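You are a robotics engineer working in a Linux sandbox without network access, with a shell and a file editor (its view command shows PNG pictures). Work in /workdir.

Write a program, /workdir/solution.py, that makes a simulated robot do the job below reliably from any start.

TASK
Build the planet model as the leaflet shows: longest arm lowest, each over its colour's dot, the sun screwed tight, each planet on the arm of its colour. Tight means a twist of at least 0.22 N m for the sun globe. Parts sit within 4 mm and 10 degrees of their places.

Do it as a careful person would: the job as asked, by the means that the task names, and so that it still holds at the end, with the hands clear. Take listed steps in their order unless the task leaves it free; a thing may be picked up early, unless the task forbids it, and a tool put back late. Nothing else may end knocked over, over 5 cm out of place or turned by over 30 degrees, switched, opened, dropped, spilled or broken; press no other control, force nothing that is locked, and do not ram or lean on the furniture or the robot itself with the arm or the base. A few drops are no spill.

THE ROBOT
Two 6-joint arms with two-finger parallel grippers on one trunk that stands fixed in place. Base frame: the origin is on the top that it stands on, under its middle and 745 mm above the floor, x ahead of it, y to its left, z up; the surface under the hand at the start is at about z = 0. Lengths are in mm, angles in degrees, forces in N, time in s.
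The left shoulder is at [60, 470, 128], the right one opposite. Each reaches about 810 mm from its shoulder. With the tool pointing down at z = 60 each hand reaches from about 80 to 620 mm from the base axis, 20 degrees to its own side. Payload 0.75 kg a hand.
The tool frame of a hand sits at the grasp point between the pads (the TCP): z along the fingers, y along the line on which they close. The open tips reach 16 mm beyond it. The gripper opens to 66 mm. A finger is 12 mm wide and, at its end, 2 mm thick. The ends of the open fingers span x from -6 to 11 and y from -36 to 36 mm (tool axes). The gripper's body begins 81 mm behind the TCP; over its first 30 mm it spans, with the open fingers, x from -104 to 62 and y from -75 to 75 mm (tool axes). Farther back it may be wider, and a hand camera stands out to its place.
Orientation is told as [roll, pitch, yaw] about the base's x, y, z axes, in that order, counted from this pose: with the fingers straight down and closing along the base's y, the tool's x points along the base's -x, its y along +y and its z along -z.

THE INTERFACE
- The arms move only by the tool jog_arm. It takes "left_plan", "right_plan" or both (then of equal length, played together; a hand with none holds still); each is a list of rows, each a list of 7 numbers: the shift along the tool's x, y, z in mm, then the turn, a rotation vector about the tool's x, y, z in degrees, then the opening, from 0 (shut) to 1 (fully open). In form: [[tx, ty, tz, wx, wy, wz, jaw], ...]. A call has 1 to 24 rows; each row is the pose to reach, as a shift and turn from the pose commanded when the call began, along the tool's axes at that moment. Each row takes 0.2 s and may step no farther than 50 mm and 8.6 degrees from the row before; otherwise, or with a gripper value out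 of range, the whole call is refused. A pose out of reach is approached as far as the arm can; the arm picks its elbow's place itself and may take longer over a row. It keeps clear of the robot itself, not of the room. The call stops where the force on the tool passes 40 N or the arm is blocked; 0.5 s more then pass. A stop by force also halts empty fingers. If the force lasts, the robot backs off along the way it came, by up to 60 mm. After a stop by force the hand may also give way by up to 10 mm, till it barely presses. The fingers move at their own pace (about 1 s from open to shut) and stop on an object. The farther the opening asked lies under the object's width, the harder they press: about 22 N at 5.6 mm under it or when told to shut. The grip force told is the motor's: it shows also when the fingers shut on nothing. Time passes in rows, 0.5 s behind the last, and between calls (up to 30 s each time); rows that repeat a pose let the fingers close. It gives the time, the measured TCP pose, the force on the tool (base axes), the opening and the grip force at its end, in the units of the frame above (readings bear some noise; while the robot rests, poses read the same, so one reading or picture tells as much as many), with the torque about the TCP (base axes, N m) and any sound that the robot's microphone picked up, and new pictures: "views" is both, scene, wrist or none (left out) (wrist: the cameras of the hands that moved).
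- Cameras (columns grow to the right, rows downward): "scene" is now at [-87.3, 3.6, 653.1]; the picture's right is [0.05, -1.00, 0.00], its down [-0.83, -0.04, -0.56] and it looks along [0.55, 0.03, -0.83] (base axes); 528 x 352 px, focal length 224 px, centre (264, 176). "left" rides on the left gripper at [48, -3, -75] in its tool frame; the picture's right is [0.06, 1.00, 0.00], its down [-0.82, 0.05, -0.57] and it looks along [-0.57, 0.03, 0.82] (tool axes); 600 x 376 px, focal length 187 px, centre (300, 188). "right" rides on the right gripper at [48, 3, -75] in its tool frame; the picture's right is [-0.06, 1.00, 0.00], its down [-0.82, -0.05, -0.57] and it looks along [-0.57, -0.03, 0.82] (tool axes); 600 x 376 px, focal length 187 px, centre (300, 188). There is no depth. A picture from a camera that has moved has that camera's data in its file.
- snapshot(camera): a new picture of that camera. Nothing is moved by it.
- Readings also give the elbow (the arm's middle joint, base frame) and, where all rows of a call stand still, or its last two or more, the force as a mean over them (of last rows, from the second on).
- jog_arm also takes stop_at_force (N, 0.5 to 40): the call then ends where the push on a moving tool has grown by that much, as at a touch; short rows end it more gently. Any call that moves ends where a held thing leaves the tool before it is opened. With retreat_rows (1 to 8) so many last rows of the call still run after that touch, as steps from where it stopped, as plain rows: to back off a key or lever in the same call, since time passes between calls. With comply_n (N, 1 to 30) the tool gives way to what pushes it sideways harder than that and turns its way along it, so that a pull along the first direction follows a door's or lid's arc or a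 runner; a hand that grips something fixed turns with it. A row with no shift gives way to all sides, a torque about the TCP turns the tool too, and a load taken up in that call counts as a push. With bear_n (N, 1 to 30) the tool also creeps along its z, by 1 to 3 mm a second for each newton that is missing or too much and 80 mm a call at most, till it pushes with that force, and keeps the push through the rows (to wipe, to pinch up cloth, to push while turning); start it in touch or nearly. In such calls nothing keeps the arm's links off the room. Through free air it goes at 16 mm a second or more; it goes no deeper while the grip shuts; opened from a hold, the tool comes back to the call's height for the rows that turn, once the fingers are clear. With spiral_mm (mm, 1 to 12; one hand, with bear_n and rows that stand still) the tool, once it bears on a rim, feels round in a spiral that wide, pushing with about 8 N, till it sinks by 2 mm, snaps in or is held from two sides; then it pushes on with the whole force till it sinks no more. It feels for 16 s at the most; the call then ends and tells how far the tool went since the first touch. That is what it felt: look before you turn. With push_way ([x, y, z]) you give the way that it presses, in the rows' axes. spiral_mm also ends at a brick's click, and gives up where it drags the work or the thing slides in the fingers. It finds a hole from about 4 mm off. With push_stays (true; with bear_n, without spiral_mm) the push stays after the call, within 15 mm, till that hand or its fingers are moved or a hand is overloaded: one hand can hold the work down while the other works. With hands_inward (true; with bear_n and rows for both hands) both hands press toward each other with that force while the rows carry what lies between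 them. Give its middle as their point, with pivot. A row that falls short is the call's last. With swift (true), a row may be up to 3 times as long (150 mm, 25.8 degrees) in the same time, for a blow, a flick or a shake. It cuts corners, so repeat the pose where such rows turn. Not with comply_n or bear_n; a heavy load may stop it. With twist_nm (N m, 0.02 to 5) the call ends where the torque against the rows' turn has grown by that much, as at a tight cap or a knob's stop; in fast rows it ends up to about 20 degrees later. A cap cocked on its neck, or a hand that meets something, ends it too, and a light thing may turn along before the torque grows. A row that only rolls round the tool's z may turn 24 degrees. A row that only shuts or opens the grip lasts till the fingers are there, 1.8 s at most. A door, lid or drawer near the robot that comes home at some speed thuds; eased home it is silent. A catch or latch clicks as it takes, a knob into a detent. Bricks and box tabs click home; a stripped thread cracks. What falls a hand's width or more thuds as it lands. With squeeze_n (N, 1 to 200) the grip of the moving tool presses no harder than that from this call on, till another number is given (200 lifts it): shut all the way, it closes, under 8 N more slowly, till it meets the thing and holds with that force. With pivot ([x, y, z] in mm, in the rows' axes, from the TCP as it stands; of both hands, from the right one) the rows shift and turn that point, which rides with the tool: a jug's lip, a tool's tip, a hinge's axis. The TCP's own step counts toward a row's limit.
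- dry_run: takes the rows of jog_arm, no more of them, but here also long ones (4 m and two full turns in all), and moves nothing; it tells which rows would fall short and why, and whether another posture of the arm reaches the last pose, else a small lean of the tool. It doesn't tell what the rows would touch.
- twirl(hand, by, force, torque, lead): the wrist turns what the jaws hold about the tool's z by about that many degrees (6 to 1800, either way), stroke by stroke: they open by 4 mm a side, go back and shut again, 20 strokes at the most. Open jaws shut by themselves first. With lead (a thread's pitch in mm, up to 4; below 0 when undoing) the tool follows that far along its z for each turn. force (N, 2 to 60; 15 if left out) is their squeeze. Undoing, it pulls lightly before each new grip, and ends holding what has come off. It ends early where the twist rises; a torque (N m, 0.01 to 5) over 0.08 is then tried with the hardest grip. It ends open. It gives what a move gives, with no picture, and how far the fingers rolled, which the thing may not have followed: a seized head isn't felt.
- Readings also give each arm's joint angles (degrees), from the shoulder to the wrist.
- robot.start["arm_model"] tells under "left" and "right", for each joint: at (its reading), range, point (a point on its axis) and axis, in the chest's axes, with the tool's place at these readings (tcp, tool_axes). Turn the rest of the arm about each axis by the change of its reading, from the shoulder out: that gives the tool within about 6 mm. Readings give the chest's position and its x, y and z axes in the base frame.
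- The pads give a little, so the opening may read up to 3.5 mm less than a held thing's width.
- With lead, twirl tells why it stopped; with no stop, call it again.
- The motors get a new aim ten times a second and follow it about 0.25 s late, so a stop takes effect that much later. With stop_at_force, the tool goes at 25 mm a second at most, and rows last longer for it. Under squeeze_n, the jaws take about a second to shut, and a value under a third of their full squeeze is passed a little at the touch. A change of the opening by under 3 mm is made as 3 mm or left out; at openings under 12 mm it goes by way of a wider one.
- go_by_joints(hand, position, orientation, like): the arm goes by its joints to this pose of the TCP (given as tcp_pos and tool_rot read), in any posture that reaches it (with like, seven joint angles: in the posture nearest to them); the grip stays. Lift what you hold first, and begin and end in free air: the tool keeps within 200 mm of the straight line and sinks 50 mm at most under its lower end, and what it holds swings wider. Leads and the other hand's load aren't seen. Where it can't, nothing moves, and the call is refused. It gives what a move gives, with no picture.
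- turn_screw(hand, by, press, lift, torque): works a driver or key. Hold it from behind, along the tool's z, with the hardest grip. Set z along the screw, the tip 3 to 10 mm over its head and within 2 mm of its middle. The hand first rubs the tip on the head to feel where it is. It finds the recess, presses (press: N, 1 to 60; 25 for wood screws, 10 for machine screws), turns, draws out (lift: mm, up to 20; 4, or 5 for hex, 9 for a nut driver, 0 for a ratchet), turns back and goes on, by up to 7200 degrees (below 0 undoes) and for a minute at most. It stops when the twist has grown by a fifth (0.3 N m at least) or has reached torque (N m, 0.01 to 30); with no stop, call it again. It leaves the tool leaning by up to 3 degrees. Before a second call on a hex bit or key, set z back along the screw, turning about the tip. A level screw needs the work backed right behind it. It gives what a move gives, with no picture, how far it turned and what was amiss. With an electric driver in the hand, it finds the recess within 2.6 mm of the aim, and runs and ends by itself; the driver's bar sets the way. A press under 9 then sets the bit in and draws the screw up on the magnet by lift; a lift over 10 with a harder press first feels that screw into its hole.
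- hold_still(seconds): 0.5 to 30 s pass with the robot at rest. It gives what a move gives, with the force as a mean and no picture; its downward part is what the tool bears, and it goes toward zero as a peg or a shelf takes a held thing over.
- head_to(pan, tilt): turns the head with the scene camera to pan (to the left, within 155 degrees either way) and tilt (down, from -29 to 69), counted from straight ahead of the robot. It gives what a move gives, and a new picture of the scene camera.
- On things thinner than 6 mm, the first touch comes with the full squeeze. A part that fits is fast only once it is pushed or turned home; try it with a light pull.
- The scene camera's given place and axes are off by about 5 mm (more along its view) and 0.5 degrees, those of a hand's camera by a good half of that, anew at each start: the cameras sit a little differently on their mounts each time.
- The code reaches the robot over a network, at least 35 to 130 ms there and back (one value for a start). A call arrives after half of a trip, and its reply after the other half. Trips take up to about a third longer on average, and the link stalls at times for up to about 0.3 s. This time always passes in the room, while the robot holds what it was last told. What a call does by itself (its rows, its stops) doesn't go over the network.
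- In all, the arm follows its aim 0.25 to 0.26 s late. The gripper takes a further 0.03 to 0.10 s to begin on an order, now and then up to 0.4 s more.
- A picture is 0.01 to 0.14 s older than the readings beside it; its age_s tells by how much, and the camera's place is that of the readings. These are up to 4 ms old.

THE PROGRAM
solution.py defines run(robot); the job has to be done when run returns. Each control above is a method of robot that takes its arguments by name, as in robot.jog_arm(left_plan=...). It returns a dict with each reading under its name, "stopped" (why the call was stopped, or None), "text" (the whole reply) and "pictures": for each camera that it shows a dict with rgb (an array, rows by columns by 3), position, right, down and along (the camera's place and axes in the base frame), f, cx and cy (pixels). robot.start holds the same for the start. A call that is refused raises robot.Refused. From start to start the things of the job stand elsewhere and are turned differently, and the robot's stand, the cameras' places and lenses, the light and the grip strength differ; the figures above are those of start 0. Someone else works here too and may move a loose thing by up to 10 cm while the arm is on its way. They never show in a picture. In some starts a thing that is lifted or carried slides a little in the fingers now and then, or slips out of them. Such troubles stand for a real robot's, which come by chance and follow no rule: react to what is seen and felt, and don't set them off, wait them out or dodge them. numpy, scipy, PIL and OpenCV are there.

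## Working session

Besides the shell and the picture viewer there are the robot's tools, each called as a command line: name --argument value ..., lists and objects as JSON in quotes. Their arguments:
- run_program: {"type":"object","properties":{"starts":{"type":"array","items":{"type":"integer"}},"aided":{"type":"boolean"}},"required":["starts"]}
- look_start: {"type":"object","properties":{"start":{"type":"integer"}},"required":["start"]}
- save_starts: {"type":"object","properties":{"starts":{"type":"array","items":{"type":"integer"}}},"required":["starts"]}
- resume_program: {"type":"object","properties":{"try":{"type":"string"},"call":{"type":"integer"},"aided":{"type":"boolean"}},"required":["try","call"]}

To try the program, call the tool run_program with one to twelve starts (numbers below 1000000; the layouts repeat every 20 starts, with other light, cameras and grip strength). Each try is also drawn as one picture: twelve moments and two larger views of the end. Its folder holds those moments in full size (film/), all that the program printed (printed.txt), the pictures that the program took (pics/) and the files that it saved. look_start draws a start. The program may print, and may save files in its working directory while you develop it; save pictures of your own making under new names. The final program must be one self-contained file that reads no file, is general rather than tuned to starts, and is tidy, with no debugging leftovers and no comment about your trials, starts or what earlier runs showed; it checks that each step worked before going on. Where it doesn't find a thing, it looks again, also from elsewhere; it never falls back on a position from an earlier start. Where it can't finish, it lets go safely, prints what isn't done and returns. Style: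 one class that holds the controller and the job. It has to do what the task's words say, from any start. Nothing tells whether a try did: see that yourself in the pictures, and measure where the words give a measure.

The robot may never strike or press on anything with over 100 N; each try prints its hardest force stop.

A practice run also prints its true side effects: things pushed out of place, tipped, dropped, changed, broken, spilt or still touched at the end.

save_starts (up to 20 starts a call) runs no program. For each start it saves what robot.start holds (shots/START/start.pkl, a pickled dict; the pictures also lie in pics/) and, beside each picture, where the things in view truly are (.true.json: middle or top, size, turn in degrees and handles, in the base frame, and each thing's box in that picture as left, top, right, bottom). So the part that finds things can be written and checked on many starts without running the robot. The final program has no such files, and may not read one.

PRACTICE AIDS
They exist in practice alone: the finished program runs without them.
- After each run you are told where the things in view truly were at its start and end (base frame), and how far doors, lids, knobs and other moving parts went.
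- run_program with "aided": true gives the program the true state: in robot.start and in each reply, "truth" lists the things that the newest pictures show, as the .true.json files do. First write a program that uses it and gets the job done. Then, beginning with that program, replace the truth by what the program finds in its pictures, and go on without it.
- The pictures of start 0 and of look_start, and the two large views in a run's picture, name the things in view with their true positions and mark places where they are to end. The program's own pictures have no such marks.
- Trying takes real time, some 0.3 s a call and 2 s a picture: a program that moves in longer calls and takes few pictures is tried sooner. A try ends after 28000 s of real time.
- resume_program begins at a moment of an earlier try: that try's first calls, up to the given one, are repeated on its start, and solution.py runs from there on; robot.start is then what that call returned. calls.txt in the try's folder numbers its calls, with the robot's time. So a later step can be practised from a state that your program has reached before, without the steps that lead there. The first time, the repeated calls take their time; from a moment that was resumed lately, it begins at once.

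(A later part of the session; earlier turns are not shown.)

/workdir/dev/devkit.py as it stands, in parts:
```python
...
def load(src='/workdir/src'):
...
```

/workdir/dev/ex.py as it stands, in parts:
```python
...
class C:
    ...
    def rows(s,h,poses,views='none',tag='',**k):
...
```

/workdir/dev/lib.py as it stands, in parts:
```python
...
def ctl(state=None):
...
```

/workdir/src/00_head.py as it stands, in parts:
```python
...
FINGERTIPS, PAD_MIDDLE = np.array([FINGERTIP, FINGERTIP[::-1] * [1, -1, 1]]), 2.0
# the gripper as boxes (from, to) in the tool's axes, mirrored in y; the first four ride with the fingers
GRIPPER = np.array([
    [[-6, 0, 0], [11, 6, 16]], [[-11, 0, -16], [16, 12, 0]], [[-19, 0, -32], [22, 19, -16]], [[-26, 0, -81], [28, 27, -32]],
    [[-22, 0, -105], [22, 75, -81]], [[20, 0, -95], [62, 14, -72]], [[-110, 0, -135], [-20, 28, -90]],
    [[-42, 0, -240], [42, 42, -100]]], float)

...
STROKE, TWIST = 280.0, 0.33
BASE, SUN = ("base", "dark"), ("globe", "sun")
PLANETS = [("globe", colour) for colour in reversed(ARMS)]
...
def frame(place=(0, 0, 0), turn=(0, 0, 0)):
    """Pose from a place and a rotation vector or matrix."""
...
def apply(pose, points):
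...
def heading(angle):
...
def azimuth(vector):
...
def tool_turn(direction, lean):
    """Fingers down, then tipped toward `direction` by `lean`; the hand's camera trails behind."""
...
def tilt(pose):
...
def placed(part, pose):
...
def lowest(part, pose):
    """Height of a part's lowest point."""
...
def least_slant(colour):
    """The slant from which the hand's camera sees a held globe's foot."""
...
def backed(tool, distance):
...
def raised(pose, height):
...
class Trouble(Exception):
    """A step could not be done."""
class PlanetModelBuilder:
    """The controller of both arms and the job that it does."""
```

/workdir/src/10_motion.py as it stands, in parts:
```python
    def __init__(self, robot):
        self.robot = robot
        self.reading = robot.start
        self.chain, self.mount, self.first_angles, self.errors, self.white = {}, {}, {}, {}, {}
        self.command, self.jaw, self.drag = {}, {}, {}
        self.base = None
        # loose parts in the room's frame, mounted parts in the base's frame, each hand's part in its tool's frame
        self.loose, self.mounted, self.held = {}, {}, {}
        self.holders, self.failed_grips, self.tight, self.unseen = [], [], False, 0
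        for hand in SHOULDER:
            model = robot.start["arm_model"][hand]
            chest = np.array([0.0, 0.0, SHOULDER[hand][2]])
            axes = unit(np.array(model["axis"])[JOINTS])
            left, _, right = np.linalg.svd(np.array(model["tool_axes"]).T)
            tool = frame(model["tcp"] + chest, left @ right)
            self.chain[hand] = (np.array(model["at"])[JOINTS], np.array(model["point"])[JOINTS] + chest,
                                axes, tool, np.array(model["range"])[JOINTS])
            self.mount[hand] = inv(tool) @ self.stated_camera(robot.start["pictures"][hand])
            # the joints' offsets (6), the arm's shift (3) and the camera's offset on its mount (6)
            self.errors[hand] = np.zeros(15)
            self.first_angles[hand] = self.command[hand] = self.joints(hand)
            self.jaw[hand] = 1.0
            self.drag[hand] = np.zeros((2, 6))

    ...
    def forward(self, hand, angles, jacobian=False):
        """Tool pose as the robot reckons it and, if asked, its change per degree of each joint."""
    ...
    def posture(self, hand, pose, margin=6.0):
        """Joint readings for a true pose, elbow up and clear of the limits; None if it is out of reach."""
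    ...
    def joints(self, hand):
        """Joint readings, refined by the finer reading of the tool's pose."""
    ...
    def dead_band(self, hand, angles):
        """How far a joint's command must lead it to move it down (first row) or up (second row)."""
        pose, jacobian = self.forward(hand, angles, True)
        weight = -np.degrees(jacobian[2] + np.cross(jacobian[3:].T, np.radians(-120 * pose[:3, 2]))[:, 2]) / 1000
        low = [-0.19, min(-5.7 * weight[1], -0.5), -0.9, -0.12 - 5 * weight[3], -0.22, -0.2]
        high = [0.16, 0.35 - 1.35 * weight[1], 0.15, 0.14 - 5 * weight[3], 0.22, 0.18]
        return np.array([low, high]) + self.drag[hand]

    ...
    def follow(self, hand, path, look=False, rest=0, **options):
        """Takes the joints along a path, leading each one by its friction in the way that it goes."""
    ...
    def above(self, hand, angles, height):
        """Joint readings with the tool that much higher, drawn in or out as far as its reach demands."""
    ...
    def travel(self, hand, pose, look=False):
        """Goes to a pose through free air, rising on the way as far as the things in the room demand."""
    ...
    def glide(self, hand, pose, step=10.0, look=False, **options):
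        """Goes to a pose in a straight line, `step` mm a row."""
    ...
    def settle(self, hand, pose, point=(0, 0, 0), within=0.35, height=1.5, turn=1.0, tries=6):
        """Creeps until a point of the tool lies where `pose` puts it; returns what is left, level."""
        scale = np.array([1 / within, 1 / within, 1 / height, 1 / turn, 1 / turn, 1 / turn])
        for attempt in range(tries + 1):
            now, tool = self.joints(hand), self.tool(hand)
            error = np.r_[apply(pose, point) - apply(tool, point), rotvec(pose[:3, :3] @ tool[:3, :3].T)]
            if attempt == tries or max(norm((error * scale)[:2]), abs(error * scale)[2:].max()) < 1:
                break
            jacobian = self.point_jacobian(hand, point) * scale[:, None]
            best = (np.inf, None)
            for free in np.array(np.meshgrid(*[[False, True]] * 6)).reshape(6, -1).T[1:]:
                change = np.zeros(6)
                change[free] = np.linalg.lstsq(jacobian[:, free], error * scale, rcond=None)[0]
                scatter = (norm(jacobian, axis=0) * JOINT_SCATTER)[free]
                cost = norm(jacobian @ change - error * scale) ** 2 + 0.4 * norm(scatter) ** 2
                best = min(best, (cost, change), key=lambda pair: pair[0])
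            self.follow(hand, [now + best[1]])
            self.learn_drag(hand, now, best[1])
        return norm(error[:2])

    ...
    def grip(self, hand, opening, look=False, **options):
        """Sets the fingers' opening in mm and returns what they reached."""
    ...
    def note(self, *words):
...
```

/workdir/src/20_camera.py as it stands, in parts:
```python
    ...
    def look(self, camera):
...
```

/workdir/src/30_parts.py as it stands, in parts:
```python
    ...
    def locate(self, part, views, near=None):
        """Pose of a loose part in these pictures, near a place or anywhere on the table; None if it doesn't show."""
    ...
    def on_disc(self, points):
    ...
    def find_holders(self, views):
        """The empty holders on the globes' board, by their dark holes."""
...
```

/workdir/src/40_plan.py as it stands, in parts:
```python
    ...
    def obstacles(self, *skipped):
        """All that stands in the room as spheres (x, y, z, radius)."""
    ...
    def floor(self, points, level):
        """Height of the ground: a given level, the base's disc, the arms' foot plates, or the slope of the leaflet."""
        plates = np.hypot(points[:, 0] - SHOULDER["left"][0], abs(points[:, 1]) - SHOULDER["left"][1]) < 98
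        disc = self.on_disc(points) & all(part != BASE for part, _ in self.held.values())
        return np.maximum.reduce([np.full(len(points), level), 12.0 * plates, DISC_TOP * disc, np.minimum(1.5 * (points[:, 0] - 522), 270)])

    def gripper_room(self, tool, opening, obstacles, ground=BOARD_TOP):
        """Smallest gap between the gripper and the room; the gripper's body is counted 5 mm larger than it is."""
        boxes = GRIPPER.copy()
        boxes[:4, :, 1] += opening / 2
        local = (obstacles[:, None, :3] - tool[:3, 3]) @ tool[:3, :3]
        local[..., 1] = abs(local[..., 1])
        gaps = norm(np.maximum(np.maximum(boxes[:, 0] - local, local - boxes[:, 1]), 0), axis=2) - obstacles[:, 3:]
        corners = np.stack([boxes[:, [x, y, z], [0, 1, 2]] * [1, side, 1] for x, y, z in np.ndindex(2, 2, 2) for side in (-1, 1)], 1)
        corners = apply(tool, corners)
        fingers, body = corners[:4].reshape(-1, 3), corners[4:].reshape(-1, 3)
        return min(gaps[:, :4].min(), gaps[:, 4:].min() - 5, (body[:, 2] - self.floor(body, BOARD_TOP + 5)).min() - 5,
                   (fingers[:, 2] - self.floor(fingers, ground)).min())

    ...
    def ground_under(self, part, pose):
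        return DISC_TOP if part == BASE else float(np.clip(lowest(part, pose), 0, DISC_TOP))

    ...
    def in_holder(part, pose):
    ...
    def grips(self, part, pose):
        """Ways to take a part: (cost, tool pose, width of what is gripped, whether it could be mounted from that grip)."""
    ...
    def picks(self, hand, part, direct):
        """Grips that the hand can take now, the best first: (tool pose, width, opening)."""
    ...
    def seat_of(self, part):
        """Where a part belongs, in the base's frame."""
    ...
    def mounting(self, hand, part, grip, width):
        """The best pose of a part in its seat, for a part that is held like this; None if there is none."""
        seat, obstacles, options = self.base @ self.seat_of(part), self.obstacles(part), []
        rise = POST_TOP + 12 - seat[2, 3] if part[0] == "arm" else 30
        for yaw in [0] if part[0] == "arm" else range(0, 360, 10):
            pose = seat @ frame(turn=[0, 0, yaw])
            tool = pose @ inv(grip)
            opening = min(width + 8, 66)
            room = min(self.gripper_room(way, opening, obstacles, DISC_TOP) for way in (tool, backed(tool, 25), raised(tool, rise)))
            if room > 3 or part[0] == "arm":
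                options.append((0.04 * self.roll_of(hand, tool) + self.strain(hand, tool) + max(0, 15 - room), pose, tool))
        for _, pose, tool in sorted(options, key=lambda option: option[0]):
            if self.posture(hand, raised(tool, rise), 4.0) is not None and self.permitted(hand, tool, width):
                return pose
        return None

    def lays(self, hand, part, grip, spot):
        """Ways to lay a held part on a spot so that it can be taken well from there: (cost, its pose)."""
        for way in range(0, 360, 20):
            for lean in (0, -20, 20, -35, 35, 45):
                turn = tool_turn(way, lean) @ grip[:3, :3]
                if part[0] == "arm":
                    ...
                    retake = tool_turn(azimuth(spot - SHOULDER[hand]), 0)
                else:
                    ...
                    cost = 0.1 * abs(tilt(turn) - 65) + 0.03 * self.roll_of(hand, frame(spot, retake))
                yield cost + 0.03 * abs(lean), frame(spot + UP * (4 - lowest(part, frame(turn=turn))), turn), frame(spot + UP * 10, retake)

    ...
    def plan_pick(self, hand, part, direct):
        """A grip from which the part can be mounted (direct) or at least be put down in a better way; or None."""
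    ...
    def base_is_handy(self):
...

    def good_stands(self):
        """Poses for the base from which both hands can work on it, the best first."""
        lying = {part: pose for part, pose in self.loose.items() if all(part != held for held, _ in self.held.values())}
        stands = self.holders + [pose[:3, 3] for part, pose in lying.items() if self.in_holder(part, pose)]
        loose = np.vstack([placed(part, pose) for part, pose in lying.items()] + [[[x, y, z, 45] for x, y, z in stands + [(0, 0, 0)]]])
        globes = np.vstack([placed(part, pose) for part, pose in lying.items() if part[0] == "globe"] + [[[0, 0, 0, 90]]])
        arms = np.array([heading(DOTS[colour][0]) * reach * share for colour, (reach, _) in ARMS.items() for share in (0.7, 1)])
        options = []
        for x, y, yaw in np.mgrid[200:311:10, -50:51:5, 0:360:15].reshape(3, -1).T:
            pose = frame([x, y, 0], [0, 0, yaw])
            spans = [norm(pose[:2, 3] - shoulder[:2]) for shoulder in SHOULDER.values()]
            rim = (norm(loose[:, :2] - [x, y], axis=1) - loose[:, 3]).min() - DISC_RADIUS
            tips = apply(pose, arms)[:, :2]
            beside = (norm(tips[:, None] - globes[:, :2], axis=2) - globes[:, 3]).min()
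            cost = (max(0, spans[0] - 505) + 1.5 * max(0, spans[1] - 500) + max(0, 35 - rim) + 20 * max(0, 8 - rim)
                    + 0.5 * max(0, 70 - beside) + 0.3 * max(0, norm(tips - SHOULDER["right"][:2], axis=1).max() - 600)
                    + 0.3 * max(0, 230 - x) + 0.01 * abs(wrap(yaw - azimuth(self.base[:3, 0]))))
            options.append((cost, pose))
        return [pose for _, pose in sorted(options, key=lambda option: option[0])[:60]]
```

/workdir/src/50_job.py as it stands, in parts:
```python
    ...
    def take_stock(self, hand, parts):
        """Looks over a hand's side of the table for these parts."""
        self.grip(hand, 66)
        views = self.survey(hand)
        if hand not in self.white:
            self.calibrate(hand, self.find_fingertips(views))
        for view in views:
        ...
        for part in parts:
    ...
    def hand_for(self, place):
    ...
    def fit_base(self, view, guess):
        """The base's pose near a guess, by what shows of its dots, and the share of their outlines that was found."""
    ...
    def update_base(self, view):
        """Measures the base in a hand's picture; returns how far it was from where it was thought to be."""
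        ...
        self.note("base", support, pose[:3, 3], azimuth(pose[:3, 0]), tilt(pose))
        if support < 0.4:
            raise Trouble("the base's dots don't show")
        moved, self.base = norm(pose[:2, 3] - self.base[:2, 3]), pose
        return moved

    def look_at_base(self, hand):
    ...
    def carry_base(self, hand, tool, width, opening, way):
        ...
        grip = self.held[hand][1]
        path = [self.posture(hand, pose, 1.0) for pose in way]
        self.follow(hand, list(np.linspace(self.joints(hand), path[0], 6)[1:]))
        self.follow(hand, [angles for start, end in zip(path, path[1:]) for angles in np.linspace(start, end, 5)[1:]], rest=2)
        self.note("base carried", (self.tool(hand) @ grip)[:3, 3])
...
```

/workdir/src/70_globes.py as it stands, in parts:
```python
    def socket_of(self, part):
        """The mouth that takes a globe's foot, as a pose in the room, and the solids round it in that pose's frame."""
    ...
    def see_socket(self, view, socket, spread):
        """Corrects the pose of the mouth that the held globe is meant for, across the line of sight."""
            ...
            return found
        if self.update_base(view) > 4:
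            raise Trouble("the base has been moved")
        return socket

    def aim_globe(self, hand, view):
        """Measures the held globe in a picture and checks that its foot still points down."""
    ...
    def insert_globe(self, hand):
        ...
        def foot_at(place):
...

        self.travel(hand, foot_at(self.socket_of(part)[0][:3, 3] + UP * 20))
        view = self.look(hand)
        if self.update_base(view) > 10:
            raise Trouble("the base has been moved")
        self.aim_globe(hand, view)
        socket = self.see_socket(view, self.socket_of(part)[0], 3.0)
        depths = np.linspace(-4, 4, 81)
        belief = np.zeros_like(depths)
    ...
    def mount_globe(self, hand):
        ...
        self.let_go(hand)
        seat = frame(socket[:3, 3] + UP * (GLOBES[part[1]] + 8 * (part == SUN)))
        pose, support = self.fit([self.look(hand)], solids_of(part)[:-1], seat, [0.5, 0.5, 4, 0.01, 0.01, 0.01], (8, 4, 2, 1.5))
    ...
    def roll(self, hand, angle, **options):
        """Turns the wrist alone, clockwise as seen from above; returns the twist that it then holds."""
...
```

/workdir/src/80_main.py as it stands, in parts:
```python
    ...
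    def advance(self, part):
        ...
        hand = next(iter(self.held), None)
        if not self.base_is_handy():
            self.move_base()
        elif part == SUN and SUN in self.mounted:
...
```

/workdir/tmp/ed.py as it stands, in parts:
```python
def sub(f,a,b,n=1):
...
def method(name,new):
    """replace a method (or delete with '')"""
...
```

```bash
cd /workdir && cat tmp/m2.py; python3 tmp/m2.py 029_start0 586 591; python3 tmp/m2.py 029_start0 624 637
```

```text
import sys; sys.path.insert(0,'/workdir/dev')
from lib import *
def moves(run):
    f=open(f'/workdir/runs/{run}/moves.pkl','rb'); M=[]
    while 1:
        try: M.append(pickle.load(f))
        except EOFError: return M
if __name__=='__main__':
  run=sys.argv[1]; c=ctl(f'/workdir/runs/{run}/state_ready.pkl')
  for m in moves(run):
    if int(sys.argv[2])<=m['n']<=int(sys.argv[3]):
        h=m['hand']; P=c.forward(h,m['cmds'][-1]); Q=c.forward(h,m['q1'])
        print(m['n'],m['by'],len(m['cmds']),P[:3,3].round(0),Q[:3,3].round(0),m['cmds'][-1].round(1),(m['q1']-m['cmds'][-1]).round(1),m['force'])Traceback (most recent call last):
  File "/workdir/tmp/m2.py", line 9, in <module>
    run=sys.argv[1]; c=ctl(f'/workdir/runs/{run}/state_ready.pkl')
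                       ~~~^^^^^^^^^^^^^^^^^^^^^^^^^^^^^^^^^^^^^^^^
  File "/workdir/dev/lib.py", line 9, in ctl
    if state: c.__dict__.update(pickle.load(open(state,'rb')))
                                            ~~~~^^^^^^^^^^^^
FileNotFoundError: [Errno 2] No such file or directory: '/workdir/runs/029_start0/state_ready.pkl'
Traceback (most recent call last):
  File "/workdir/tmp/m2.py", line 9, in <module>
    run=sys.argv[1]; c=ctl(f'/workdir/runs/{run}/state_ready.pkl')
                       ~~~^^^^^^^^^^^^^^^^^^^^^^^^^^^^^^^^^^^^^^^^
  File "/workdir/dev/lib.py", line 9, in ctl
    if state: c.__dict__.update(pickle.load(open(state,'rb')))
                                            ~~~~^^^^^^^^^^^^
FileNotFoundError: [Errno 2] No such file or directory: '/workdir/runs/029_start0/state_ready.pkl'
```

```bash
cd /workdir && cat > tmp/m2.py <<'E'
import sys; sys.path.insert(0,'/workdir/dev')
from lib import *
def moves(run):
    f=open(f'/workdir/runs/{run}/moves.pkl','rb'); M=[]
    while 1:
        try: M.append(pickle.load(f))
        except EOFError: return M
if __name__=='__main__':
  run=sys.argv[1]; c=ctl(sorted(glob.glob(f'/workdir/runs/{run}/state_*.pkl'))[0]); first=1
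  for m in moves(run):
    if int(sys.argv[2])<=m['n']<=int(sys.argv[3]):
        h=m['hand']; P=c.forward(h,m['q0']); Q=c.forward(h,m['q1'])
        if first: print(m['q0'].round(0),Q[:3,3].round(0)); first=0
        f=lambda v:' '.join(f'{x:.2f}' for x in v).replace('-0.00','0').replace('0.00','0')
        print(m['n'],m['by'][:4],'dc',f(m['cmds'][-1]-m['c0']),'| dq',f(m['q1']-m['q0']),'| lead',f(m['cmds'][-1]-m['q1']),'| dx',f(Q[:3,3]-P[:3,3]))
E
python3 tmp/m2.py 029_start0 586 591; python3 tmp/m2.py 029_start0 624 637
```

```text
[ 63.   4. 103.   2.  52.   2.] [255. -76. 148.]
586 sett dc 0 -0.07 0 -0.10 -0.22 0.43 | dq 0.04 -0.23 0.01 -0.08 -0.41 0.62 | lead -0.02 -2.09 -0.24 0.15 -0.28 -0.16 | dx 0.50 1.10 2.20
587 sett dc 0 2.34 0 -0.08 0 -0.59 | dq 0.04 0.23 -0.01 -0.03 -0.10 -0.41 | lead -0.06 0.01 -0.23 0.10 -0.18 -0.35 | dx 0 0.50 -1.60
588 sett dc 0 -2.30 0 -0.03 0.59 -0.40 | dq -0.05 -0.14 0.01 0.24 0.66 -0.81 | lead -0.01 -2.15 -0.24 -0.16 -0.25 0.07 | dx -1.30 -1.80 0.20
589 sett dc 0 0.02 0 -0.15 -0.57 0.62 | dq 0.02 -0.07 0.02 -0.46 -0.25 0.67 | lead -0.04 -2.06 -0.26 0.15 -0.56 0.02 | dx 1.30 0.10 0.70
590 sett dc 0 2.22 0 0.23 -0.09 -0.38 | dq 0.02 0.28 -0.04 0.21 -0.26 -0.03 | lead -0.05 -0.12 -0.22 0.16 -0.40 -0.33 | dx -0.10 1.30 -1.60
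591 sink dc 0 1.29 0 -0.08 0.05 0.11 | dq 0.03 0.39 0.01 0 -0.30 0.02 | lead -0.08 0.77 -0.24 0.08 -0.04 -0.23 | dx 0.30 1.00 -2.70
[75. 13. 90.  8. 56. -9.] [165.   9. 148.]
625 glid dc -0.04 0.69 1.63 0.04 -1.98 -0.68 | dq 0.14 0.72 1.14 -0.27 -1.48 -0.27 | lead 0.07 -0.16 0.19 0.07 -0.49 -0.14 | dx 0 0 -11.70
627 sett dc 0 0.21 -0.03 0 0.03 -0.51 | dq 0.01 0.14 0.18 -0.01 -0.30 -0.21 | lead 0.06 -0.08 -0.02 0.08 -0.16 -0.44 | dx 0.10 0.20 -1.90
628 sett dc 0 -2.53 0 0 0.47 -0.13 | dq -0.03 0.03 0.08 0.07 0.54 -0.41 | lead 0.09 -2.64 -0.10 0.01 -0.23 -0.16 | dx -0.60 -2.00 -1.40
629 sett dc 0 -0.09 0 0 -0.78 0.54 | dq 0.13 -0.22 -0.03 -0.31 -0.73 0.63 | lead -0.03 -2.50 -0.07 0.31 -0.28 -0.25 | dx 0.60 2.30 2.90
630 sett dc 0 0.04 0 -0.19 0.64 -0.39 | dq 0 -0.02 -0.01 0.17 0.48 -0.34 | lead -0.04 -2.44 -0.06 -0.05 -0.11 -0.30 | dx -1.00 -1.30 -0.30
631 sett dc 0 0 0 -0.26 -0.55 0.70 | dq 0 -0.01 0 -0.33 -0.26 0.45 | lead -0.03 -2.42 -0.06 0.03 -0.41 -0.05 | dx 1.20 0.50 0.30
632 sett dc 0 0 0 0.24 0.02 0 | dq -0.02 0 -0.01 0.25 -0.16 -0.08 | lead -0.01 -2.42 -0.05 0.03 -0.24 0.03 | dx -0.30 0.70 0.40
633 sett dc 0 0 0 0 0.52 -0.94 | dq 0.02 0.02 -0.01 -0.13 0.33 -0.53 | lead -0.04 -2.44 -0.03 0.16 -0.05 -0.38 | dx -0.20 -1.00 -0.50
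634 sett dc 0 0 0 -0.07 -0.48 0.78 | dq 0.01 0 -0.03 -0.01 -0.18 0.09 | lead -0.04 -2.44 0 0.09 -0.35 0.31 | dx 0.20 0.70 0.40
635 sett dc 0 0 0 -0.01 0.51 -0.01 | dq -0.02 -0.12 0.16 0.06 0.25 0.24 | lead -0.03 -2.32 -0.17 0.02 -0.09 0.06 | dx -0.50 -1.50 -0.30
636 sink dc 0 3.51 0 0 0 -0.02 | dq -0.03 0.63 0.11 0.06 -0.24 -0.02 | lead 0.01 0.56 -0.28 -0.04 0.15 0.06 | dx 0.30 0.40 -5.80
```

```bash
cd /workdir && cat > tmp/b2.py <<'E'
import sys; sys.path.insert(0,'/workdir/tmp')
from m2 import *
for run in sys.argv[1:]:
    c=ctl(sorted(glob.glob(f'/workdir/runs/{run}/state_*.pkl'))[0]); rows=[]
    for m in moves(run):
        if m['by'] not in('settle','travel','glide'): continue
        h=m['hand']; pose,J=c.forward(h,m['q1'],True)
        w=-np.degrees(J[2]+np.cross(J[3:].T,np.radians(-120*pose[:3,2]))[:,2])/1000
        last=m['cmds'][-1]-(m['q0'] if len(m['cmds'])<4 else m['cmds'][-4])
        d=m['q1']-m['q0'] if m['by']=='settle' else last
        rows.append(np.r_[w,d,m['cmds'][-1]-m['q1'],m['by']=='settle',h=='right',m['cmds'][-1]-m['c0']])
    R=np.array(rows)
    for hand in (0,1):
      for j in range(6):
        k=(R[:,18]==1)&(R[:,19]==hand)&(abs(R[:,6+j])>0.08)&(R[:,20+j]*R[:,6+j]>0.005)
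        if k.sum()<12: continue
        A=np.c_[np.ones(k.sum()),np.sign(R[k,6+j]),R[k,j]-(R[k,j].mean() if j in(1,2) else 0)]; x=np.linalg.lstsq(np.vstack([A,[0,0,.003]]),np.r_[R[k,12+j],0],rcond=None)[0]
        print(run,hand,j,k.sum(),'mid,half,slope',x,'res',np.std(A@x-R[k,12+j]).round(2),'w',np.percentile(R[k,j],[5,50,95]).round(3).tolist())
E
python3 tmp/b2.py 029_start0 028_start0 020_start15 020_start6
```

```text
029_start0 1 1 17 mid,half,slope [-1.13  1.08 -4.81] res 0.1 w [0.326, 0.398, 0.451]
029_start0 1 3 24 mid,half,slope [ -0.11   0.1  -21.68] res 0.22 w [-0.009, -0.004, 0.001]
029_start0 1 4 33 mid,half,slope [-0.7  0.2 14.7] res 0.14 w [0.027, 0.029, 0.036]
029_start0 1 5 38 mid,half,slope [ 0.02  0.19 -0.53] res 0.3 w [-0.0, -0.0, -0.0]
028_start0 1 3 14 mid,half,slope [-0.09  0.14 -1.68] res 0.24 w [-0.032, 0.001, 0.011]
028_start0 1 4 13 mid,half,slope [ 0.14  0.25 -8.92] res 0.1 w [-0.018, 0.027, 0.029]
028_start0 1 5 14 mid,half,slope [0.02 0.05 0.02] res 0.26 w [-0.0, -0.0, -0.0]
020_start15 0 1 52 mid,half,slope [-1.31  1.3  -1.2 ] res 0.53 w [0.253, 0.498, 0.525]
020_start15 0 3 46 mid,half,slope [ -0.05   0.08 -38.68] res 0.13 w [-0.008, -0.003, -0.001]
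020_start15 0 4 56 mid,half,slope [ -0.35   0.29 -72.33] res 0.67 w [-0.02, -0.004, -0.003]
020_start15 0 5 41 mid,half,slope [ 0.12  0.23 -0.95] res 0.9 w [-0.0, -0.0, 0.0]
020_start6 0 0 25 mid,half,slope [0.01 0.26 0.  ] res 0.12 w [0.0, 0.0, -0.0]
020_start6 0 1 56 mid,half,slope [-1.6   1.26  1.74] res 0.38 w [0.193, 0.494, 0.497]
020_start6 0 3 55 mid,half,slope [-0.11  0.27 -7.3 ] res 0.3 w [0.003, 0.005, 0.012]
020_start6 0 4 72 mid,half,slope [-0.03  0.25 32.76] res 0.24 w [-0.004, -0.002, -0.001]
020_start6 0 5 72 mid,half,slope [-0.18  0.12 -6.48] res 1.23 w [-0.0, 0.0, 0.0]
```

```bash
cd /workdir && python3 - <<'E'
import sys; sys.path.insert(0,'/workdir/tmp')
from ed import *
sub('10','''-0.12 - 5 * weight[3], -0.22, -0.2]''','''-0.12 - 5 * weight[3], -0.22 - 6 * weight[4], -0.2]''')
sub('10','''0.14 - 5 * weight[3], 0.22, 0.18]''','''0.14 - 5 * weight[3], 0.22 - 6 * weight[4], 0.18]''')
sub('10','abs(error * scale)[2:].max()) < 1:','abs(error * scale)[2:].max()) < 1 + 0.12 * attempt:')
sub('70','''        if self.update_base(view) > 4:
            raise Trouble("the base has been moved")
        return socket
''','''        if self.update_base(view) > 4:
            raise Trouble("the base has been moved")
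        return socket
''')
sub('70','''[:3, 3] + UP * 20))
        view = self.look(hand)
        if self.update_base(view) > 10:
            raise Trouble("the base has been moved")
        self.aim_globe(hand, view)
        socket = self.see_socket(view, self.socket_of(part)[0], 3.0)
''','''[:3, 3] + UP * 55))
        view = self.look(hand)
        if self.fit_base(view, self.base)[1] > 0.45:
            self.update_base(view)
        self.aim_globe(hand, view)
        socket = self.see_socket(view, self.socket_of(part)[0], 3.0)
        self.glide(hand, foot_at(socket[:3, 3] + UP * 14), 10)
''')
sub('70','''UP * (GLOBES[part[1]] + 8 * (part == SUN)))''','''UP * (GLOBES[part[1]] + (8 if part == SUN else 1)))''')
sub('40','''seat[2, 3] if part[0] == "arm" else 30''','''seat[2, 3] if part[0] == "arm" else 55 + PEG_LENGTH''')
sub('50','''        if support < 0.4:
            raise Trouble("the base's dots don't show")
''','''        if support < 0.4:
            self.lost_base = True
            raise Trouble("the base's dots don't show")
''')
sub('50','''        moved, self.base = norm(pose[:2, 3] - self.base[:2, 3]), pose
''','''        moved, self.base, self.lost_base = norm(pose[:2, 3] - self.base[:2, 3]), pose, False
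''')
sub('10','''        self.base = None
''','''        self.base, self.lost_base = None, False
''')
sub('80','''        if not self.base_is_handy():
''','''        if self.lost_base:
            self.look_at_base(self.use(hand or self.hand_for(self.base[:3, 3])))
        elif not self.base_is_handy():
''')
E
cat > tmp/t1.py <<'E'
import sys; sys.path.insert(0,'/workdir/tmp')
from p1 import *
import os
# offline planning check
def setup(s):
    st=pickle.load(open(f'/workdir/shots/{s}/start.pkl','rb'))
    class R:
        start=st
        def dry_run(**k): return {'text':'ok'}
    c=PlanetModelBuilder(R); f=f'/workdir/data/loose{s}.pkl'
    if not os.path.exists(f):
        c0,D=load(s); c.white,c.base=c0.white,c0.base
        for p in PARTS:
            P=c.locate(p,D['left' if p[0]=='arm' else 'right']['survey'])
            if P is None: print('none',p)
            else: c.loose[p]=P
        known=np.vstack([placed(part, pose) for part, pose in c.loose.items()])
        c.holders=[pl for pl in c.find_holders(D['right']['survey']) if c.gap(np.array([[*pl,4]]),known)>0]
        pickle.dump((c.base,c.loose,c.holders),open(f,'wb'))
    c.base,c.loose,c.holders=pickle.load(open(f,'rb')); c.base=c.good_stands()[0]
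    return c
if __name__=='__main__':
  for s in map(int,sys.argv[1:]):
    c=setup(s); o=[]
    for p in PARTS:
        if p not in c.loose: continue
        h='left' if p[0]=='arm' else 'right'; t0=time.time(); k=''
        pl=c.plan_pick(h,p,True)
        if pl is None: k='*'; pl=c.plan_pick(h,p,False)
        if k or tilt(c.loose[p])>5: o.append(f"{p[1][:3]}{k} "+(f'FAIL n{len(list(c.picks(h,p,False)))} {c.loose[p][:3,3].round()} {c.loose[p][:3,2]}' if pl is None else f"{azimuth(-pl[0][:3,0]):.0f}/{np.degrees(np.arcsin(-pl[0][2,0])):.0f}")+(f" t{tilt(c.loose[p]):.0f}" if tilt(c.loose[p])>5 else '')+(f" {time.time()-t0:.0f}s" if time.time()-t0>2 else ''))
        c.mounted[p]=c.seat_of(p)
        if c.in_holder(p,c.loose[p]): c.holders.append(np.r_[c.loose[p][:2,3],22])
        del c.loose[p]
    print(s,' | '.join(o))
E
for s in 0 2 3 10 12 13 14 16 18 19; do python3 tmp/t1.py $s & done; wait
```

```text
3 blu 91/13 t13 | red 164/-36 t57
18 blu* FAIL n0 [ 515. -225.    9.] [0.94 0.06 0.34] t70
16 blu -151/-3 t21
10 tea* FAIL n0 [160. 388.  13.] [-1.    0.    0.01] t89 | gre* FAIL n150 [ 433. -255.   29.] [0. 0. 1.] 23s
13 yel* FAIL n21 [ 315. -132.   21.] [-0.63  0.34  0.69] t46 20s
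2 red 73/-1 t9 | blu 75/13 t13 | gre* FAIL n145 [ 394. -263.   30.] [0. 0. 1.] 23s | red* FAIL n150 [ 170. -273.    8.] [-0.99 -0.07  0.09] t85 13s
12 red -68/-6 t7 | sun* FAIL n142 [ 394. -271.   30.] [-1.   -0.07 -0.03] t92 29s | gre* FAIL n150 [ 374. -212.   28.] [-0.  0.  1.] 12s | blu* FAIL n150 [ 424. -224.   18.] [-0.23 -0.43 -0.87] t151 7s
19 sun* FAIL n150 [ 423. -160.   30.] [ 0.19 -0.98 -0.04] t92 28s | gre* FAIL n149 [ 387. -110.   28.] [-0.  0.  1.] 12s | whi* FAIL n150 [ 236. -358.   10.] [ 0.13 -0.96  0.24] t76 8s | ora* FAIL n142 [468. -91.  33.] [0.8  0.22 0.56] t56 7sbash:  6452 Killed                     python3 tmp/t1.py $s
```

```bash
cd /workdir && python3 - <<'E'
import sys; sys.path.insert(0,'/workdir/tmp')
from ed import *
sub('40','''else 55 + PEG_LENGTH''','''else 32''')
sub('70','''        self.travel(hand, foot_at(self.socket_of(part)[0][:3, 3] + UP * 55))
''','''        hovers = (foot_at(self.socket_of(part)[0][:3, 3] + UP * height) for height in (55, 40, 28))
        self.travel(hand, next((pose for pose in hovers if self.posture(hand, pose) is not None), foot_at(self.socket_of(part)[0][:3, 3] + UP * 18)))
''')
E
cat > tmp/d1.py <<'E'
import sys; sys.path.insert(0,'/workdir/tmp')
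from t1 import *
c=setup(19); hand='right'; part=('globe','white')
for p in PARTS[:8]: c.mounted[p]=c.seat_of(p); del c.loose[p]
tool,width,op=next(c.picks(hand,part,False)); grip=inv(tool)@c.loose[part]; print(tool,grip)
ob=c.obstacles(part); spot=np.array([300.,-520,0])
for cost,pose,re in sorted(c.lays(hand,part,grip,spot),key=lambda o:o[0])[:12]:
    t=pose@inv(grip); print(round(cost,1),tilt(pose).round(),pose[:3,3],round(c.gripper_room(t,width+12,ob,2),1),round(c.gripper_room(re,66,ob,-50),1),[c.posture(hand,e) is not None for e in (raised(t,45),re,backed(re,45))],c.gap(placed(part,pose),ob))
E
python3 tmp/d1.py; free -g | head -2; nproc
```

```text
[[   0.14   -0.99    0.    235.37]
 [  -0.99   -0.14    0.   -356.19]
 [   0.      0.     -1.     20.05]
 [   0.      0.      0.      1.  ]] [[ 0.03 -0.23  0.97  2.  ]
 [-0.99 -0.14  0.    0.  ]
 [ 0.14 -0.96 -0.24 10.09]
 [ 0.    0.    0.    1.  ]]
1.4 76.0 [ 300.  -520.    14.9] 7.0 -6.7 [False, True, True] 170.36050331135513
1.5 76.0 [ 300.  -520.    14.9] 7.0 -6.7 [True, True, True] 170.36050331135513
1.7 56.0 [ 300.   -520.     18.64] 8.4 -6.7 [True, True, True] 170.0838284263065
1.8 56.0 [ 300.   -520.     18.64] 8.4 -6.7 [True, True, True] 170.0838284263065
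2.0 76.0 [ 300.  -520.    14.9] 7.0 -6.7 [True, True, True] 169.85045445020032
2.1 76.0 [ 300.  -520.    14.9] 7.0 -6.7 [True, True, True] 170.36050331135513
2.3 56.0 [ 300.   -520.     18.64] 8.4 -6.7 [True, True, True] 170.0838284263065
2.4 56.0 [ 300.   -520.     18.64] 8.4 -6.7 [True, True, True] 170.0838284263065
2.6 76.0 [ 300.  -520.    14.9] 7.0 -6.7 [True, True, True] 164.41617134368576
2.7 76.0 [ 300.  -520.    14.9] 7.0 -6.7 [True, True, True] 170.36050331135513
2.9 56.0 [ 300.   -520.     18.64] 8.4 -6.7 [True, True, True] 166.73203910120998
3.0 56.0 [ 300.   -520.     18.64] 8.4 -6.7 [True, True, True] 170.0838284263065
               total        used        free      shared  buff/cache   available
Mem:               3           0           3           0           0           3
2
```

```bash
cd /workdir && python3 - <<'E'
import sys; sys.path.insert(0,'/workdir/tmp')
from ed import *
sub('40','''        return np.maximum.reduce([np.full(len(points), level), 12.0 * plates, DISC_TOP * disc, np.minimum(1.5 * (points[:, 0] - 522), 270)])''',
'''        level = np.where(disc, DISC_TOP, np.where(plates, max(level, 12.0), level))
        return np.maximum(level, np.minimum(1.5 * (points[:, 0] - 526), 270))''')
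sub('00','''the first four ride with the fingers
GRIPPER = np.array([
    [[-6, 0, 0], [11, 6, 16]], [[-11, 0, -16], [16, 12, 0]], [[-19, 0, -32], [22, 19, -16]], [[-26, 0, -81], [28, 27, -32]],
    [[-22, 0, -105], [22, 75, -81]], [[20, 0, -95], [62, 14, -72]], [[-110, 0, -135], [-20, 28, -90]],
    [[-42, 0, -240], [42, 42, -100]]], float)''','''the first five ride with the fingers
GRIPPER = np.array([
    [[-3, 0, 8], [9.5, 4, 16]], [[-6, 0, 0], [12, 6, 8]], [[-11, 0, -16], [16, 12, 0]], [[-19, 0, -32], [22, 19, -16]],
    [[-26, 0, -81], [28, 27, -32]], [[-22, 0, -105], [22, 75, -81]], [[20, 0, -95], [62, 14, -72]],
    [[-110, 0, -135], [-20, 28, -90]], [[-42, 0, -240], [42, 42, -100]]], float)''')
sub('40','boxes[:4, :, 1]','boxes[:5, :, 1]')
sub('40','corners[:4].reshape(-1, 3), corners[4:]','corners[:5].reshape(-1, 3), corners[5:]')
sub('40','gaps[:, :4].min(), gaps[:, 4:]','gaps[:, :5].min(), gaps[:, 5:]')
sub('40','np.clip(lowest(part, pose), 0, DISC_TOP)','np.clip(lowest(part, pose), -3, DISC_TOP)')
sub('40','frame(spot + UP * 10, retake)','frame(spot + UP * 20, retake)')
E
python3 tmp/t1.py 0 2 10 12 & python3 tmp/t1.py 13 18 19; wait
```

```text
13 yel* -29/-30 t46
18 blu* 4/18 t70
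19 sun* 101/-0 t92 | gre* 45/-0 | whi -82/-30 t76 | ora* 15/18 t56
0 tea 2/-36 t66
2 red 73/-1 t9 | blu 75/13 t13 | red -176/-36 t85
10 tea* 178/-29 t89
12 red -68/-6 t7 | sun* 4/-0 t92 | blu* -58/-0 t151
```

```bash
cd /workdir && cat > tmp/d1.py <<'E'
import sys; sys.path.insert(0,'/workdir/tmp')
from t1 import *
c=setup(19); hand='right'
c.base=frame([300,0,0]); c.loose={}; c.holders=[]
for p in PARTS[:9]: c.mounted[p]=c.seat_of(p)
for p in PLANETS:
    col=p[1]; R=GLOBES[col]; sl=0.55*least_slant(col)+16; o=[]; ob=c.obstacles(p); w=2*(27 if col=='yellow' else R)
    for a in range(0,181,15):
        seat=c.base@c.seat_of(p); tool=frame(seat[:3,3],tool_turn(DOTS[col][0]+a+180,sl))@frame([-2,0,min(.45*R+1,9)-16])
        o.append(min(c.gripper_room(way,min(w+8,66),ob,18) for way in (tool,backed(tool,25),raised(tool,32))))
    print(col,np.round(o)); c.mounted[p]=c.seat_of(p)
E
python3 tmp/d1.py; grep -h "base carried" runs/020_start*/log.txt | head -8; grep -h -B1 -A3 "gripped ('base" runs/020_start0/log.txt | head; python3 - <<'E'
import sys; sys.path.insert(0,'/workdir/tmp')
from m2 import *
for m in moves('020_start0'):
    if m['held']==('base','dark'): print(m['n'],m['by'],m['force'],m['torque'])
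E
```

```text
grey [  8.   8.   8.   7.   1.  -1.  -1.  -4. -11. -18. -17. -13.  -6.]
white [ 11.  11.  11.  11.  11.   9.   9.   3.  -6. -15.  -8.  -2.   5.]
blue [11. 11. 11. 11. 11. 11. 11. 11.  3. -4.  2.  2. -0.]
red [ 9.  9.  9.  9.  9.  9.  9.  9.  9.  9.  9.  1. -1.]
orange [20. 20. 20. 20. 20. 20. 20. 20. 20. 17. 17.  1. -1.]
yellow [26. 26. 26. 26. 26. 26. 26. 26. 26. 26. 26. 13. 12.]
teal [-53. -56. -22. -11.   4.  14.  14.  14.  14.  14.  14.  14.  14.]
purple [13. 13. 13. 13. 13. 13. 13. 13. 13. 13. 13. 13. 13.]
[c55 v31 t146 w156] base carried [227.87   4.13   7.14]
[c54 v31 t153 w160] base carried [227.09   3.34   7.54]
[c51 v31 t142 w145] base carried [230.73  -6.39   8.58]
[c161 v51 t329 w395] base carried [226.     0.3    0.47]
[c53 v31 t146 w161] base carried [228.57   5.54   8.18]
[c49 v31 t146 w148] base carried [229.35   7.59   9.71]
[c52 v31 t144 w154] base carried [224.2    5.99   1.25]
[c193 v43 t248 w299] base carried [214.39  -3.54   2.02]
[c51 v31 t136 w143] at grip [ 0.06 -0.35 -0.3 ]
[c52 v31 t137 w145] gripped ('base', 'dark') 11.8 12 22.2
[c55 v31 t146 w156] base carried [227.87   4.13   7.14]
[c60 v32 t156 w166] base 0.89 [227.14   2.16  -0.25] -74.31 0.16
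[c60 v32 t156 w166] STATE 60
53 carry_base [-2.1, 3.6, -18.2] [-0.28, -0.14, -0.03]
55 carry_base [-7.3, 19.2, -14.7] [-0.3, -0.08, 0.04]
56 carry_base [1.1, -5.5, 15.8] [0.38, 0.16, 0.1]
```

```bash
cd /workdir && python3 - <<'E'
import sys; sys.path.insert(0,'/workdir/tmp')
from ed import *
sub('00','''BASE, SUN =''','''# how far from its arm's direction the hand may stand off a planet's cup, to keep clear of the sun
APPROACH = {"grey": 45, "white": 95, "blue": 105}
BASE, SUN =''')
method('base_is_handy','''
    def overreach(self, base):
        """By how much each job that is left would exceed the hands' easy reach, with the base at this pose."""
        left, right = (norm(base[:2, 3] - shoulder[:2]) for shoulder in SHOULDER.values())
        excess = [210 - base[0, 3], (left - 510) * (("arm", "grey") not in self.mounted), (right - 500) * (not self.tight)]
        for part in set(PLANETS) - set(self.mounted):
            angle, (reach, _) = azimuth(base[:3, 0]) + DOTS[part[1]][0], ARMS[part[1]]
            cup = base[:3, 3] + heading(angle) * reach
            wrists = cup + heading(angle + np.linspace(-1, 1, 11) * APPROACH.get(part[1], 150)) * 85 + UP * 335
            far, near = norm(wrists - SHOULDER["right"], axis=1) - 555, 170 - norm(wrists[:, :2], axis=1)
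            excess.append(max(np.maximum(far, near).min(), 145 - norm(cup[:2])))
        return np.maximum(excess, 0)
''')
method('good_stands','''
    def good_stands(self):
        """Poses for the base at which the hands can work on it, the best first."""
        lying = {part: pose for part, pose in self.loose.items() if all(part != held for held, _ in self.held.values())}
        stands = self.holders + [pose[:3, 3] for part, pose in lying.items() if self.in_holder(part, pose)]
        loose = np.vstack([placed(part, pose) for part, pose in lying.items()] + [[[x, y, z, 45] for x, y, z in stands + [(0, 0, 0)]]])
        globes = np.vstack([placed(part, pose) for part, pose in lying.items() if part[0] == "globe"] + [[[0, 0, 0, 55]]])
        arms = np.array([heading(DOTS[colour][0]) * reach * share for colour, (reach, _) in ARMS.items() for share in (0.7, 1)])
        options = []
        for x, y, turn in np.mgrid[200:301:10, -40:41:8, -170:181:10].reshape(3, -1).T:
            pose = frame([x, y, 0], [0, 0, azimuth(self.base[:3, 0]) + turn])
            rim = (norm(loose[:, :2] - [x, y], axis=1) - loose[:, 3]).min() - DISC_RADIUS
            beside = (norm(apply(pose, arms)[:, None, :2] - globes[:, :2], axis=2) - globes[:, 3]).min()
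            cost = (1.5 * self.overreach(pose).sum() + max(0, 35 - rim) + 20 * max(0, 8 - rim) + 0.4 * max(0, 70 - beside)
                    + max(0, 25 - beside) + 0.01 * abs(turn) * (1 + 3 * len(self.mounted)))
            options.append((cost, pose))
        return [pose for _, pose in sorted(options, key=lambda option: option[0])[:80]]
''')
sub('80','elif not self.base_is_handy():','elif self.overreach(self.base).max() > 24:')
sub('50','''        path = [self.posture(hand, pose, 1.0) for pose in way]
        self.follow(hand, list(np.linspace(self.joints(hand), path[0], 6)[1:]))
''','''        self.follow(hand, list(np.linspace(self.joints(hand), self.posture(hand, way[0], 1.0), 6)[1:]), rest=2)
        more = np.clip(16 - (self.tool(hand) @ grip)[2, 3], 0, 20)
        path = [self.above(hand, self.posture(hand, pose, 1.0), more) for pose in way]
        self.follow(hand, list(np.linspace(self.joints(hand), path[0], 4)[1:]))
        self.note("base lifted", more, (self.tool(hand) @ grip)[:3, 3])
''')
E
sed -i 's/c=setup(s); o=\[\]/c=setup(s); o=[f"{c.base[:2,3]} {azimuth(c.base[:3,0]):.0f} {c.overreach(c.base).max():.0f}"]/' tmp/t1.py
python3 tmp/t1.py 0 2 3 5 10 12 & python3 tmp/t1.py 9 13 14 16 18 19; wait
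```

```text
0 [260.  -8.] 152 8 | tea 2/-36 t66
2 [260. -16.] 143 16 | red -46/-6 t9 | blu 75/13 t13 | red -176/-36 t85
3 [240.  -8.] 29 22 | blu 91/13 t13 | red 164/-36 t57
5 [270.  16.] 144 34 | ora 10/6 t29
10 [260. -16.] 146 16 | tea* 178/-29 t89 | yel* -89/0
12 [260. -16.] 148 16 | red -68/-6 t7 | sun* 4/-0 t92 | blu* -58/-0 t151
9 [270. -16.] 152 19 | blu 152/-4 t13
13 [260.  -8.] 148 8 | yel* -29/6 t46
14 [260.  -8.] 148 8
16 [260.  -8.] 145 9 | blu -153/-12 t21
18 [260.  -8.] 150 8 | blu* 4/18 t70
19 [270.  16.] 149 30 | sun* 101/6 t92 | whi -82/-30 t76 | ora* 15/12 t56
```

```bash
cd /workdir && python3 - <<'E'
import sys; sys.path.insert(0,'/workdir/tmp')
from ed import *
sub('40','''        stands = self.holders + [pose[:3, 3] for part, pose in lying.items() if self.in_holder(part, pose)]
        loose = np.vstack([placed(part, pose) for part, pose in lying.items()] + [[[x, y, z, 45] for x, y, z in stands + [(0, 0, 0)]]])
''','''        loose = np.vstack([placed(part, pose) for part, pose in lying.items()] + [[[*point, 0, -18] for point in self.board_edge()], [[0, 0, 0, 45]]])
''')
sub('40','max(0, 35 - rim) + 20 * max(0, 8 - rim)','max(0, 30 - rim) + 20 * max(0, 22 - rim) * (rim < 22)' if 0 else 'max(0, 30 - rim) + 20 * max(0, 10 - rim)')
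sub('40','[*point, 0, -18]','[*point, 0, -4]')
sub('40','''    def good_stands(self):''','''    def board_edge(self):
        """Points round the board that bears the globes' holders."""
        places = self.holders + [pose[:3, 3] for part, pose in self.loose.items() if self.in_holder(part, pose) and not self.on_disc(pose[:3, 3])]
        middle, size, angle = cv2.minAreaRect(np.float32(places or [SHOULDER["right"]])[:, :2].copy())
        corners = cv2.boxPoints((middle, (size[0] + 95, size[1] + 95), angle))
        return np.linspace(corners, np.roll(corners, 1, 0), 20).reshape(-1, 2)

    def good_stands(self):''')
sub('40','max(0, 30 - rim)','0.5 * max(0, 30 - rim)')
sub('80','elif self.overreach(self.base).max() > 24:','elif self.overreach(self.base).max() > self.leeway:')
sub('10','''self.base, self.lost_base = None, False''','''self.base, self.lost_base, self.leeway = None, False, 24.0''')
sub('50','''        self.grip(hand, 66)
        self.look_at_base(hand)
''','''        self.grip(hand, 66)
        self.look_at_base(hand)
        self.leeway = np.clip(self.overreach(self.base).max() + 5, 24, self.leeway + 10)
''')
E
grep -n "leeway" src/*.py; python3 tmp/t1.py 0 2 3 5 10 12 & python3 tmp/t1.py 9 13 14 16 18 19; wait
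cat > tmp/d1.py <<'E'
import sys; sys.path.insert(0,'/workdir/tmp')
from t1 import *
c=setup(10)
for p,P in c.loose.items(): print(p,P[:3,3].round(),azimuth(P[:3,0]).round(),tilt(P).round(),P[:3,2])
E
python3 tmp/d1.py
```

```text
src/10_motion.py:6:        self.base, self.lost_base, self.leeway = None, False, 24.0
src/50_job.py:278:        self.leeway = np.clip(self.overreach(self.base).max() + 5, 24, self.leeway + 10)
src/80_main.py:28:        elif self.overreach(self.base).max() > self.leeway:
9 [270. -16.] 152 19 | blu 152/-4 t13
13 [260.  -8.] 148 8 | yel* -29/6 t46
14 [260. -16.] 148 16
16 [260.  -8.] 145 9 | blu -153/-12 t21
18 [260.   0.] 150 13 | blu* 4/18 t70
19 [210.  24.] 39 48 | sun* 101/-0 t92 | whi -82/-30 t76 | ora* 15/18 t56
0 [250.  -8.] 152 15 | tea 2/-36 t66
2 [260. -16.] 143 16 | red -46/-6 t9 | blu 75/13 t13 | red -176/-36 t85
3 [240.  -8.] 29 22 | blu 91/13 t13 | red 164/-36 t57
5 [260.  24.] 154 33 | ora -5/6 t29
10 [270. -16.] 146 19 | tea* 178/-29 t89 | yel* -89/0
12 [200.  40.] -52 57 | red -68/-6 t7 | sun* 4/-0 t92 | gre* 45/-0 | blu* -58/-0 t151
('arm', 'purple') [198. 274.   8.] 1.0 0.0 [-0.  0.  1.]
('arm', 'teal') [160. 388.  13.] -90.0 89.0 [-1.    0.    0.01]
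('arm', 'yellow') [199. 216.   7.] 1.0 0.0 [-0.01  0.    1.  ]
('arm', 'orange') [197. 332.   7.] 1.0 0.0 [-0.  0.  1.]
('arm', 'red') [457. 335.   8.] -180.0 1.0 [-0.   -0.01  1.  ]
('arm', 'blue') [458. 219.   8.] -179.0 1.0 [0.01 0.01 1.  ]
('arm', 'white') [457. 393.   8.] -179.0 1.0 [ 0.01 -0.01  1.  ]
('arm', 'grey') [458. 277.   8.] -179.0 1.0 [-0.01  0.01  1.  ]
('globe', 'sun') [ 440. -446.   48.] -0.0 0.0 [-0. -0.  1.]
('globe', 'grey') [ 433. -255.   29.] 0.0 0.0 [0. 0. 1.]
('globe', 'white') [ 267. -326.   31.] 0.0 0.0 [-0. -0.  1.]
('globe', 'blue') [ 340. -446.   33.] 0.0 0.0 [ 0. -0.  1.]
('globe', 'red') [ 164. -374.   19.] 0.0 0.0 [-0.  0.  1.]
('globe', 'orange') [ 456. -304.   42.] -0.0 0.0 [ 0. -0.  1.]
('globe', 'yellow') [ 340. -365.   40.] -0.0 0.0 [-0.  0.  1.]
('globe', 'teal') [ 170. -306.   25.] 0.0 0.0 [0. 0. 1.]
('globe', 'purple') [ 381. -268.   34.] 0.0 0.0 [-0.  0.  1.]
```

```bash
cd /workdir && cat > tmp/d1.py <<'E'
import sys; sys.path.insert(0,'/workdir/tmp')
from t1 import *
for s in (12,19,5):
    c=setup(s); print(s,np.round(c.holders)[:,:].tolist(),[(p[1],P[:3,3].round().tolist()) for p,P in c.loose.items() if c.in_holder(p,P)], [(p[1],P[:2,3].round().tolist()) for p,P in c.loose.items() if p[0]=='globe' and P[1,3]>-200],c.board_edge()[:4].round().tolist())
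c=setup(10); part=('arm','yellow')
for p in PARTS[:2]: c.mounted[p]=c.seat_of(p); del c.loose[p]
for tool,w,o in c.picks('left',part,True):
    g=inv(tool)@c.loose[part]; print(azimuth(-tool[:3,0]).round(),c.mounting('left',part,g,w) is not None)
ob=c.obstacles(part)
print([round(c.gripper_room(t,40,ob,6)) for _,t,w,m in c.grips(part,c.loose[part]) if m],[round(c.gripper_room(t,40,placed(part,c.loose[part]),-50)) for _,t,w,m in c.grips(part,c.loose[part]) if m])
E
python3 tmp/d1.py
```

```text
12 [[337.0, -235.0, 21.0], [237.0, -235.0, 22.0], [337.0, -396.0, 21.0], [237.0, -395.0, 21.0], [461.0, 135.0, 22.0], [469.0, 252.0, 24.0], [438.0, -317.0, 20.0], [438.0, -237.0, 21.0], [460.0, 134.0, 23.0]] [('grey', [374.0, -212.0, 28.0]), ('white', [259.0, -381.0, 30.0]), ('orange', [486.0, -261.0, 39.0]), ('yellow', [338.0, -316.0, 39.0]), ('teal', [221.0, -324.0, 33.0])] [('purple', [499.0, -181.0])] [[112.0, -388.0], [410.0, -530.0], [745.0, 173.0], [447.0, 315.0]]
19 [[241.0, -295.0, 21.0], [341.0, -296.0, 20.0], [342.0, -135.0, 20.0], [241.0, -216.0, 21.0], [241.0, -135.0, 21.0]] [('grey', [387.0, -110.0, 28.0]), ('blue', [333.0, -331.0, 31.0]), ('red', [243.0, -183.0, 28.0]), ('yellow', [341.0, -215.0, 39.0]), ('teal', [209.0, -228.0, 34.0]), ('purple', [441.0, -216.0, 35.0])] [('sun', [423.0, -160.0]), ('grey', [387.0, -110.0]), ('red', [243.0, -183.0]), ('orange', [468.0, -91.0])] [[111.0, -150.0], [255.0, -425.0], [530.0, -282.0], [386.0, -6.0]]
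5 [[243.0, -135.0, 19.0], [244.0, -296.0, 19.0], [243.0, -215.0, 19.0], [342.0, -135.0, 19.0], [443.0, -134.0, 18.0]] [('sun', [444.0, -295.0, 45.0]), ('white', [219.0, -315.0, 30.0]), ('blue', [344.0, -296.0, 33.0]), ('yellow', [343.0, -216.0, 38.0]), ('purple', [443.0, -215.0, 34.0])] [('grey', [389.0, -136.0]), ('orange', [430.0, -85.0])] [[169.0, -88.0], [172.0, -363.0], [492.0, -361.0], [490.0, -85.0]]
-149.0 False
-149.0 False
-149.0 False
-149.0 False
[0, 0, 1, 0, 1, 1, 1, 1, 1, 1, 2, 1, 3, 1, 2, 0, 0, 0, 0, 0] [6, 6, 6, 6, 6, 6, 6, 6, 6, 6, 6, 6, 6, 6, 6, 6, 6, 6, 6, 6]
```

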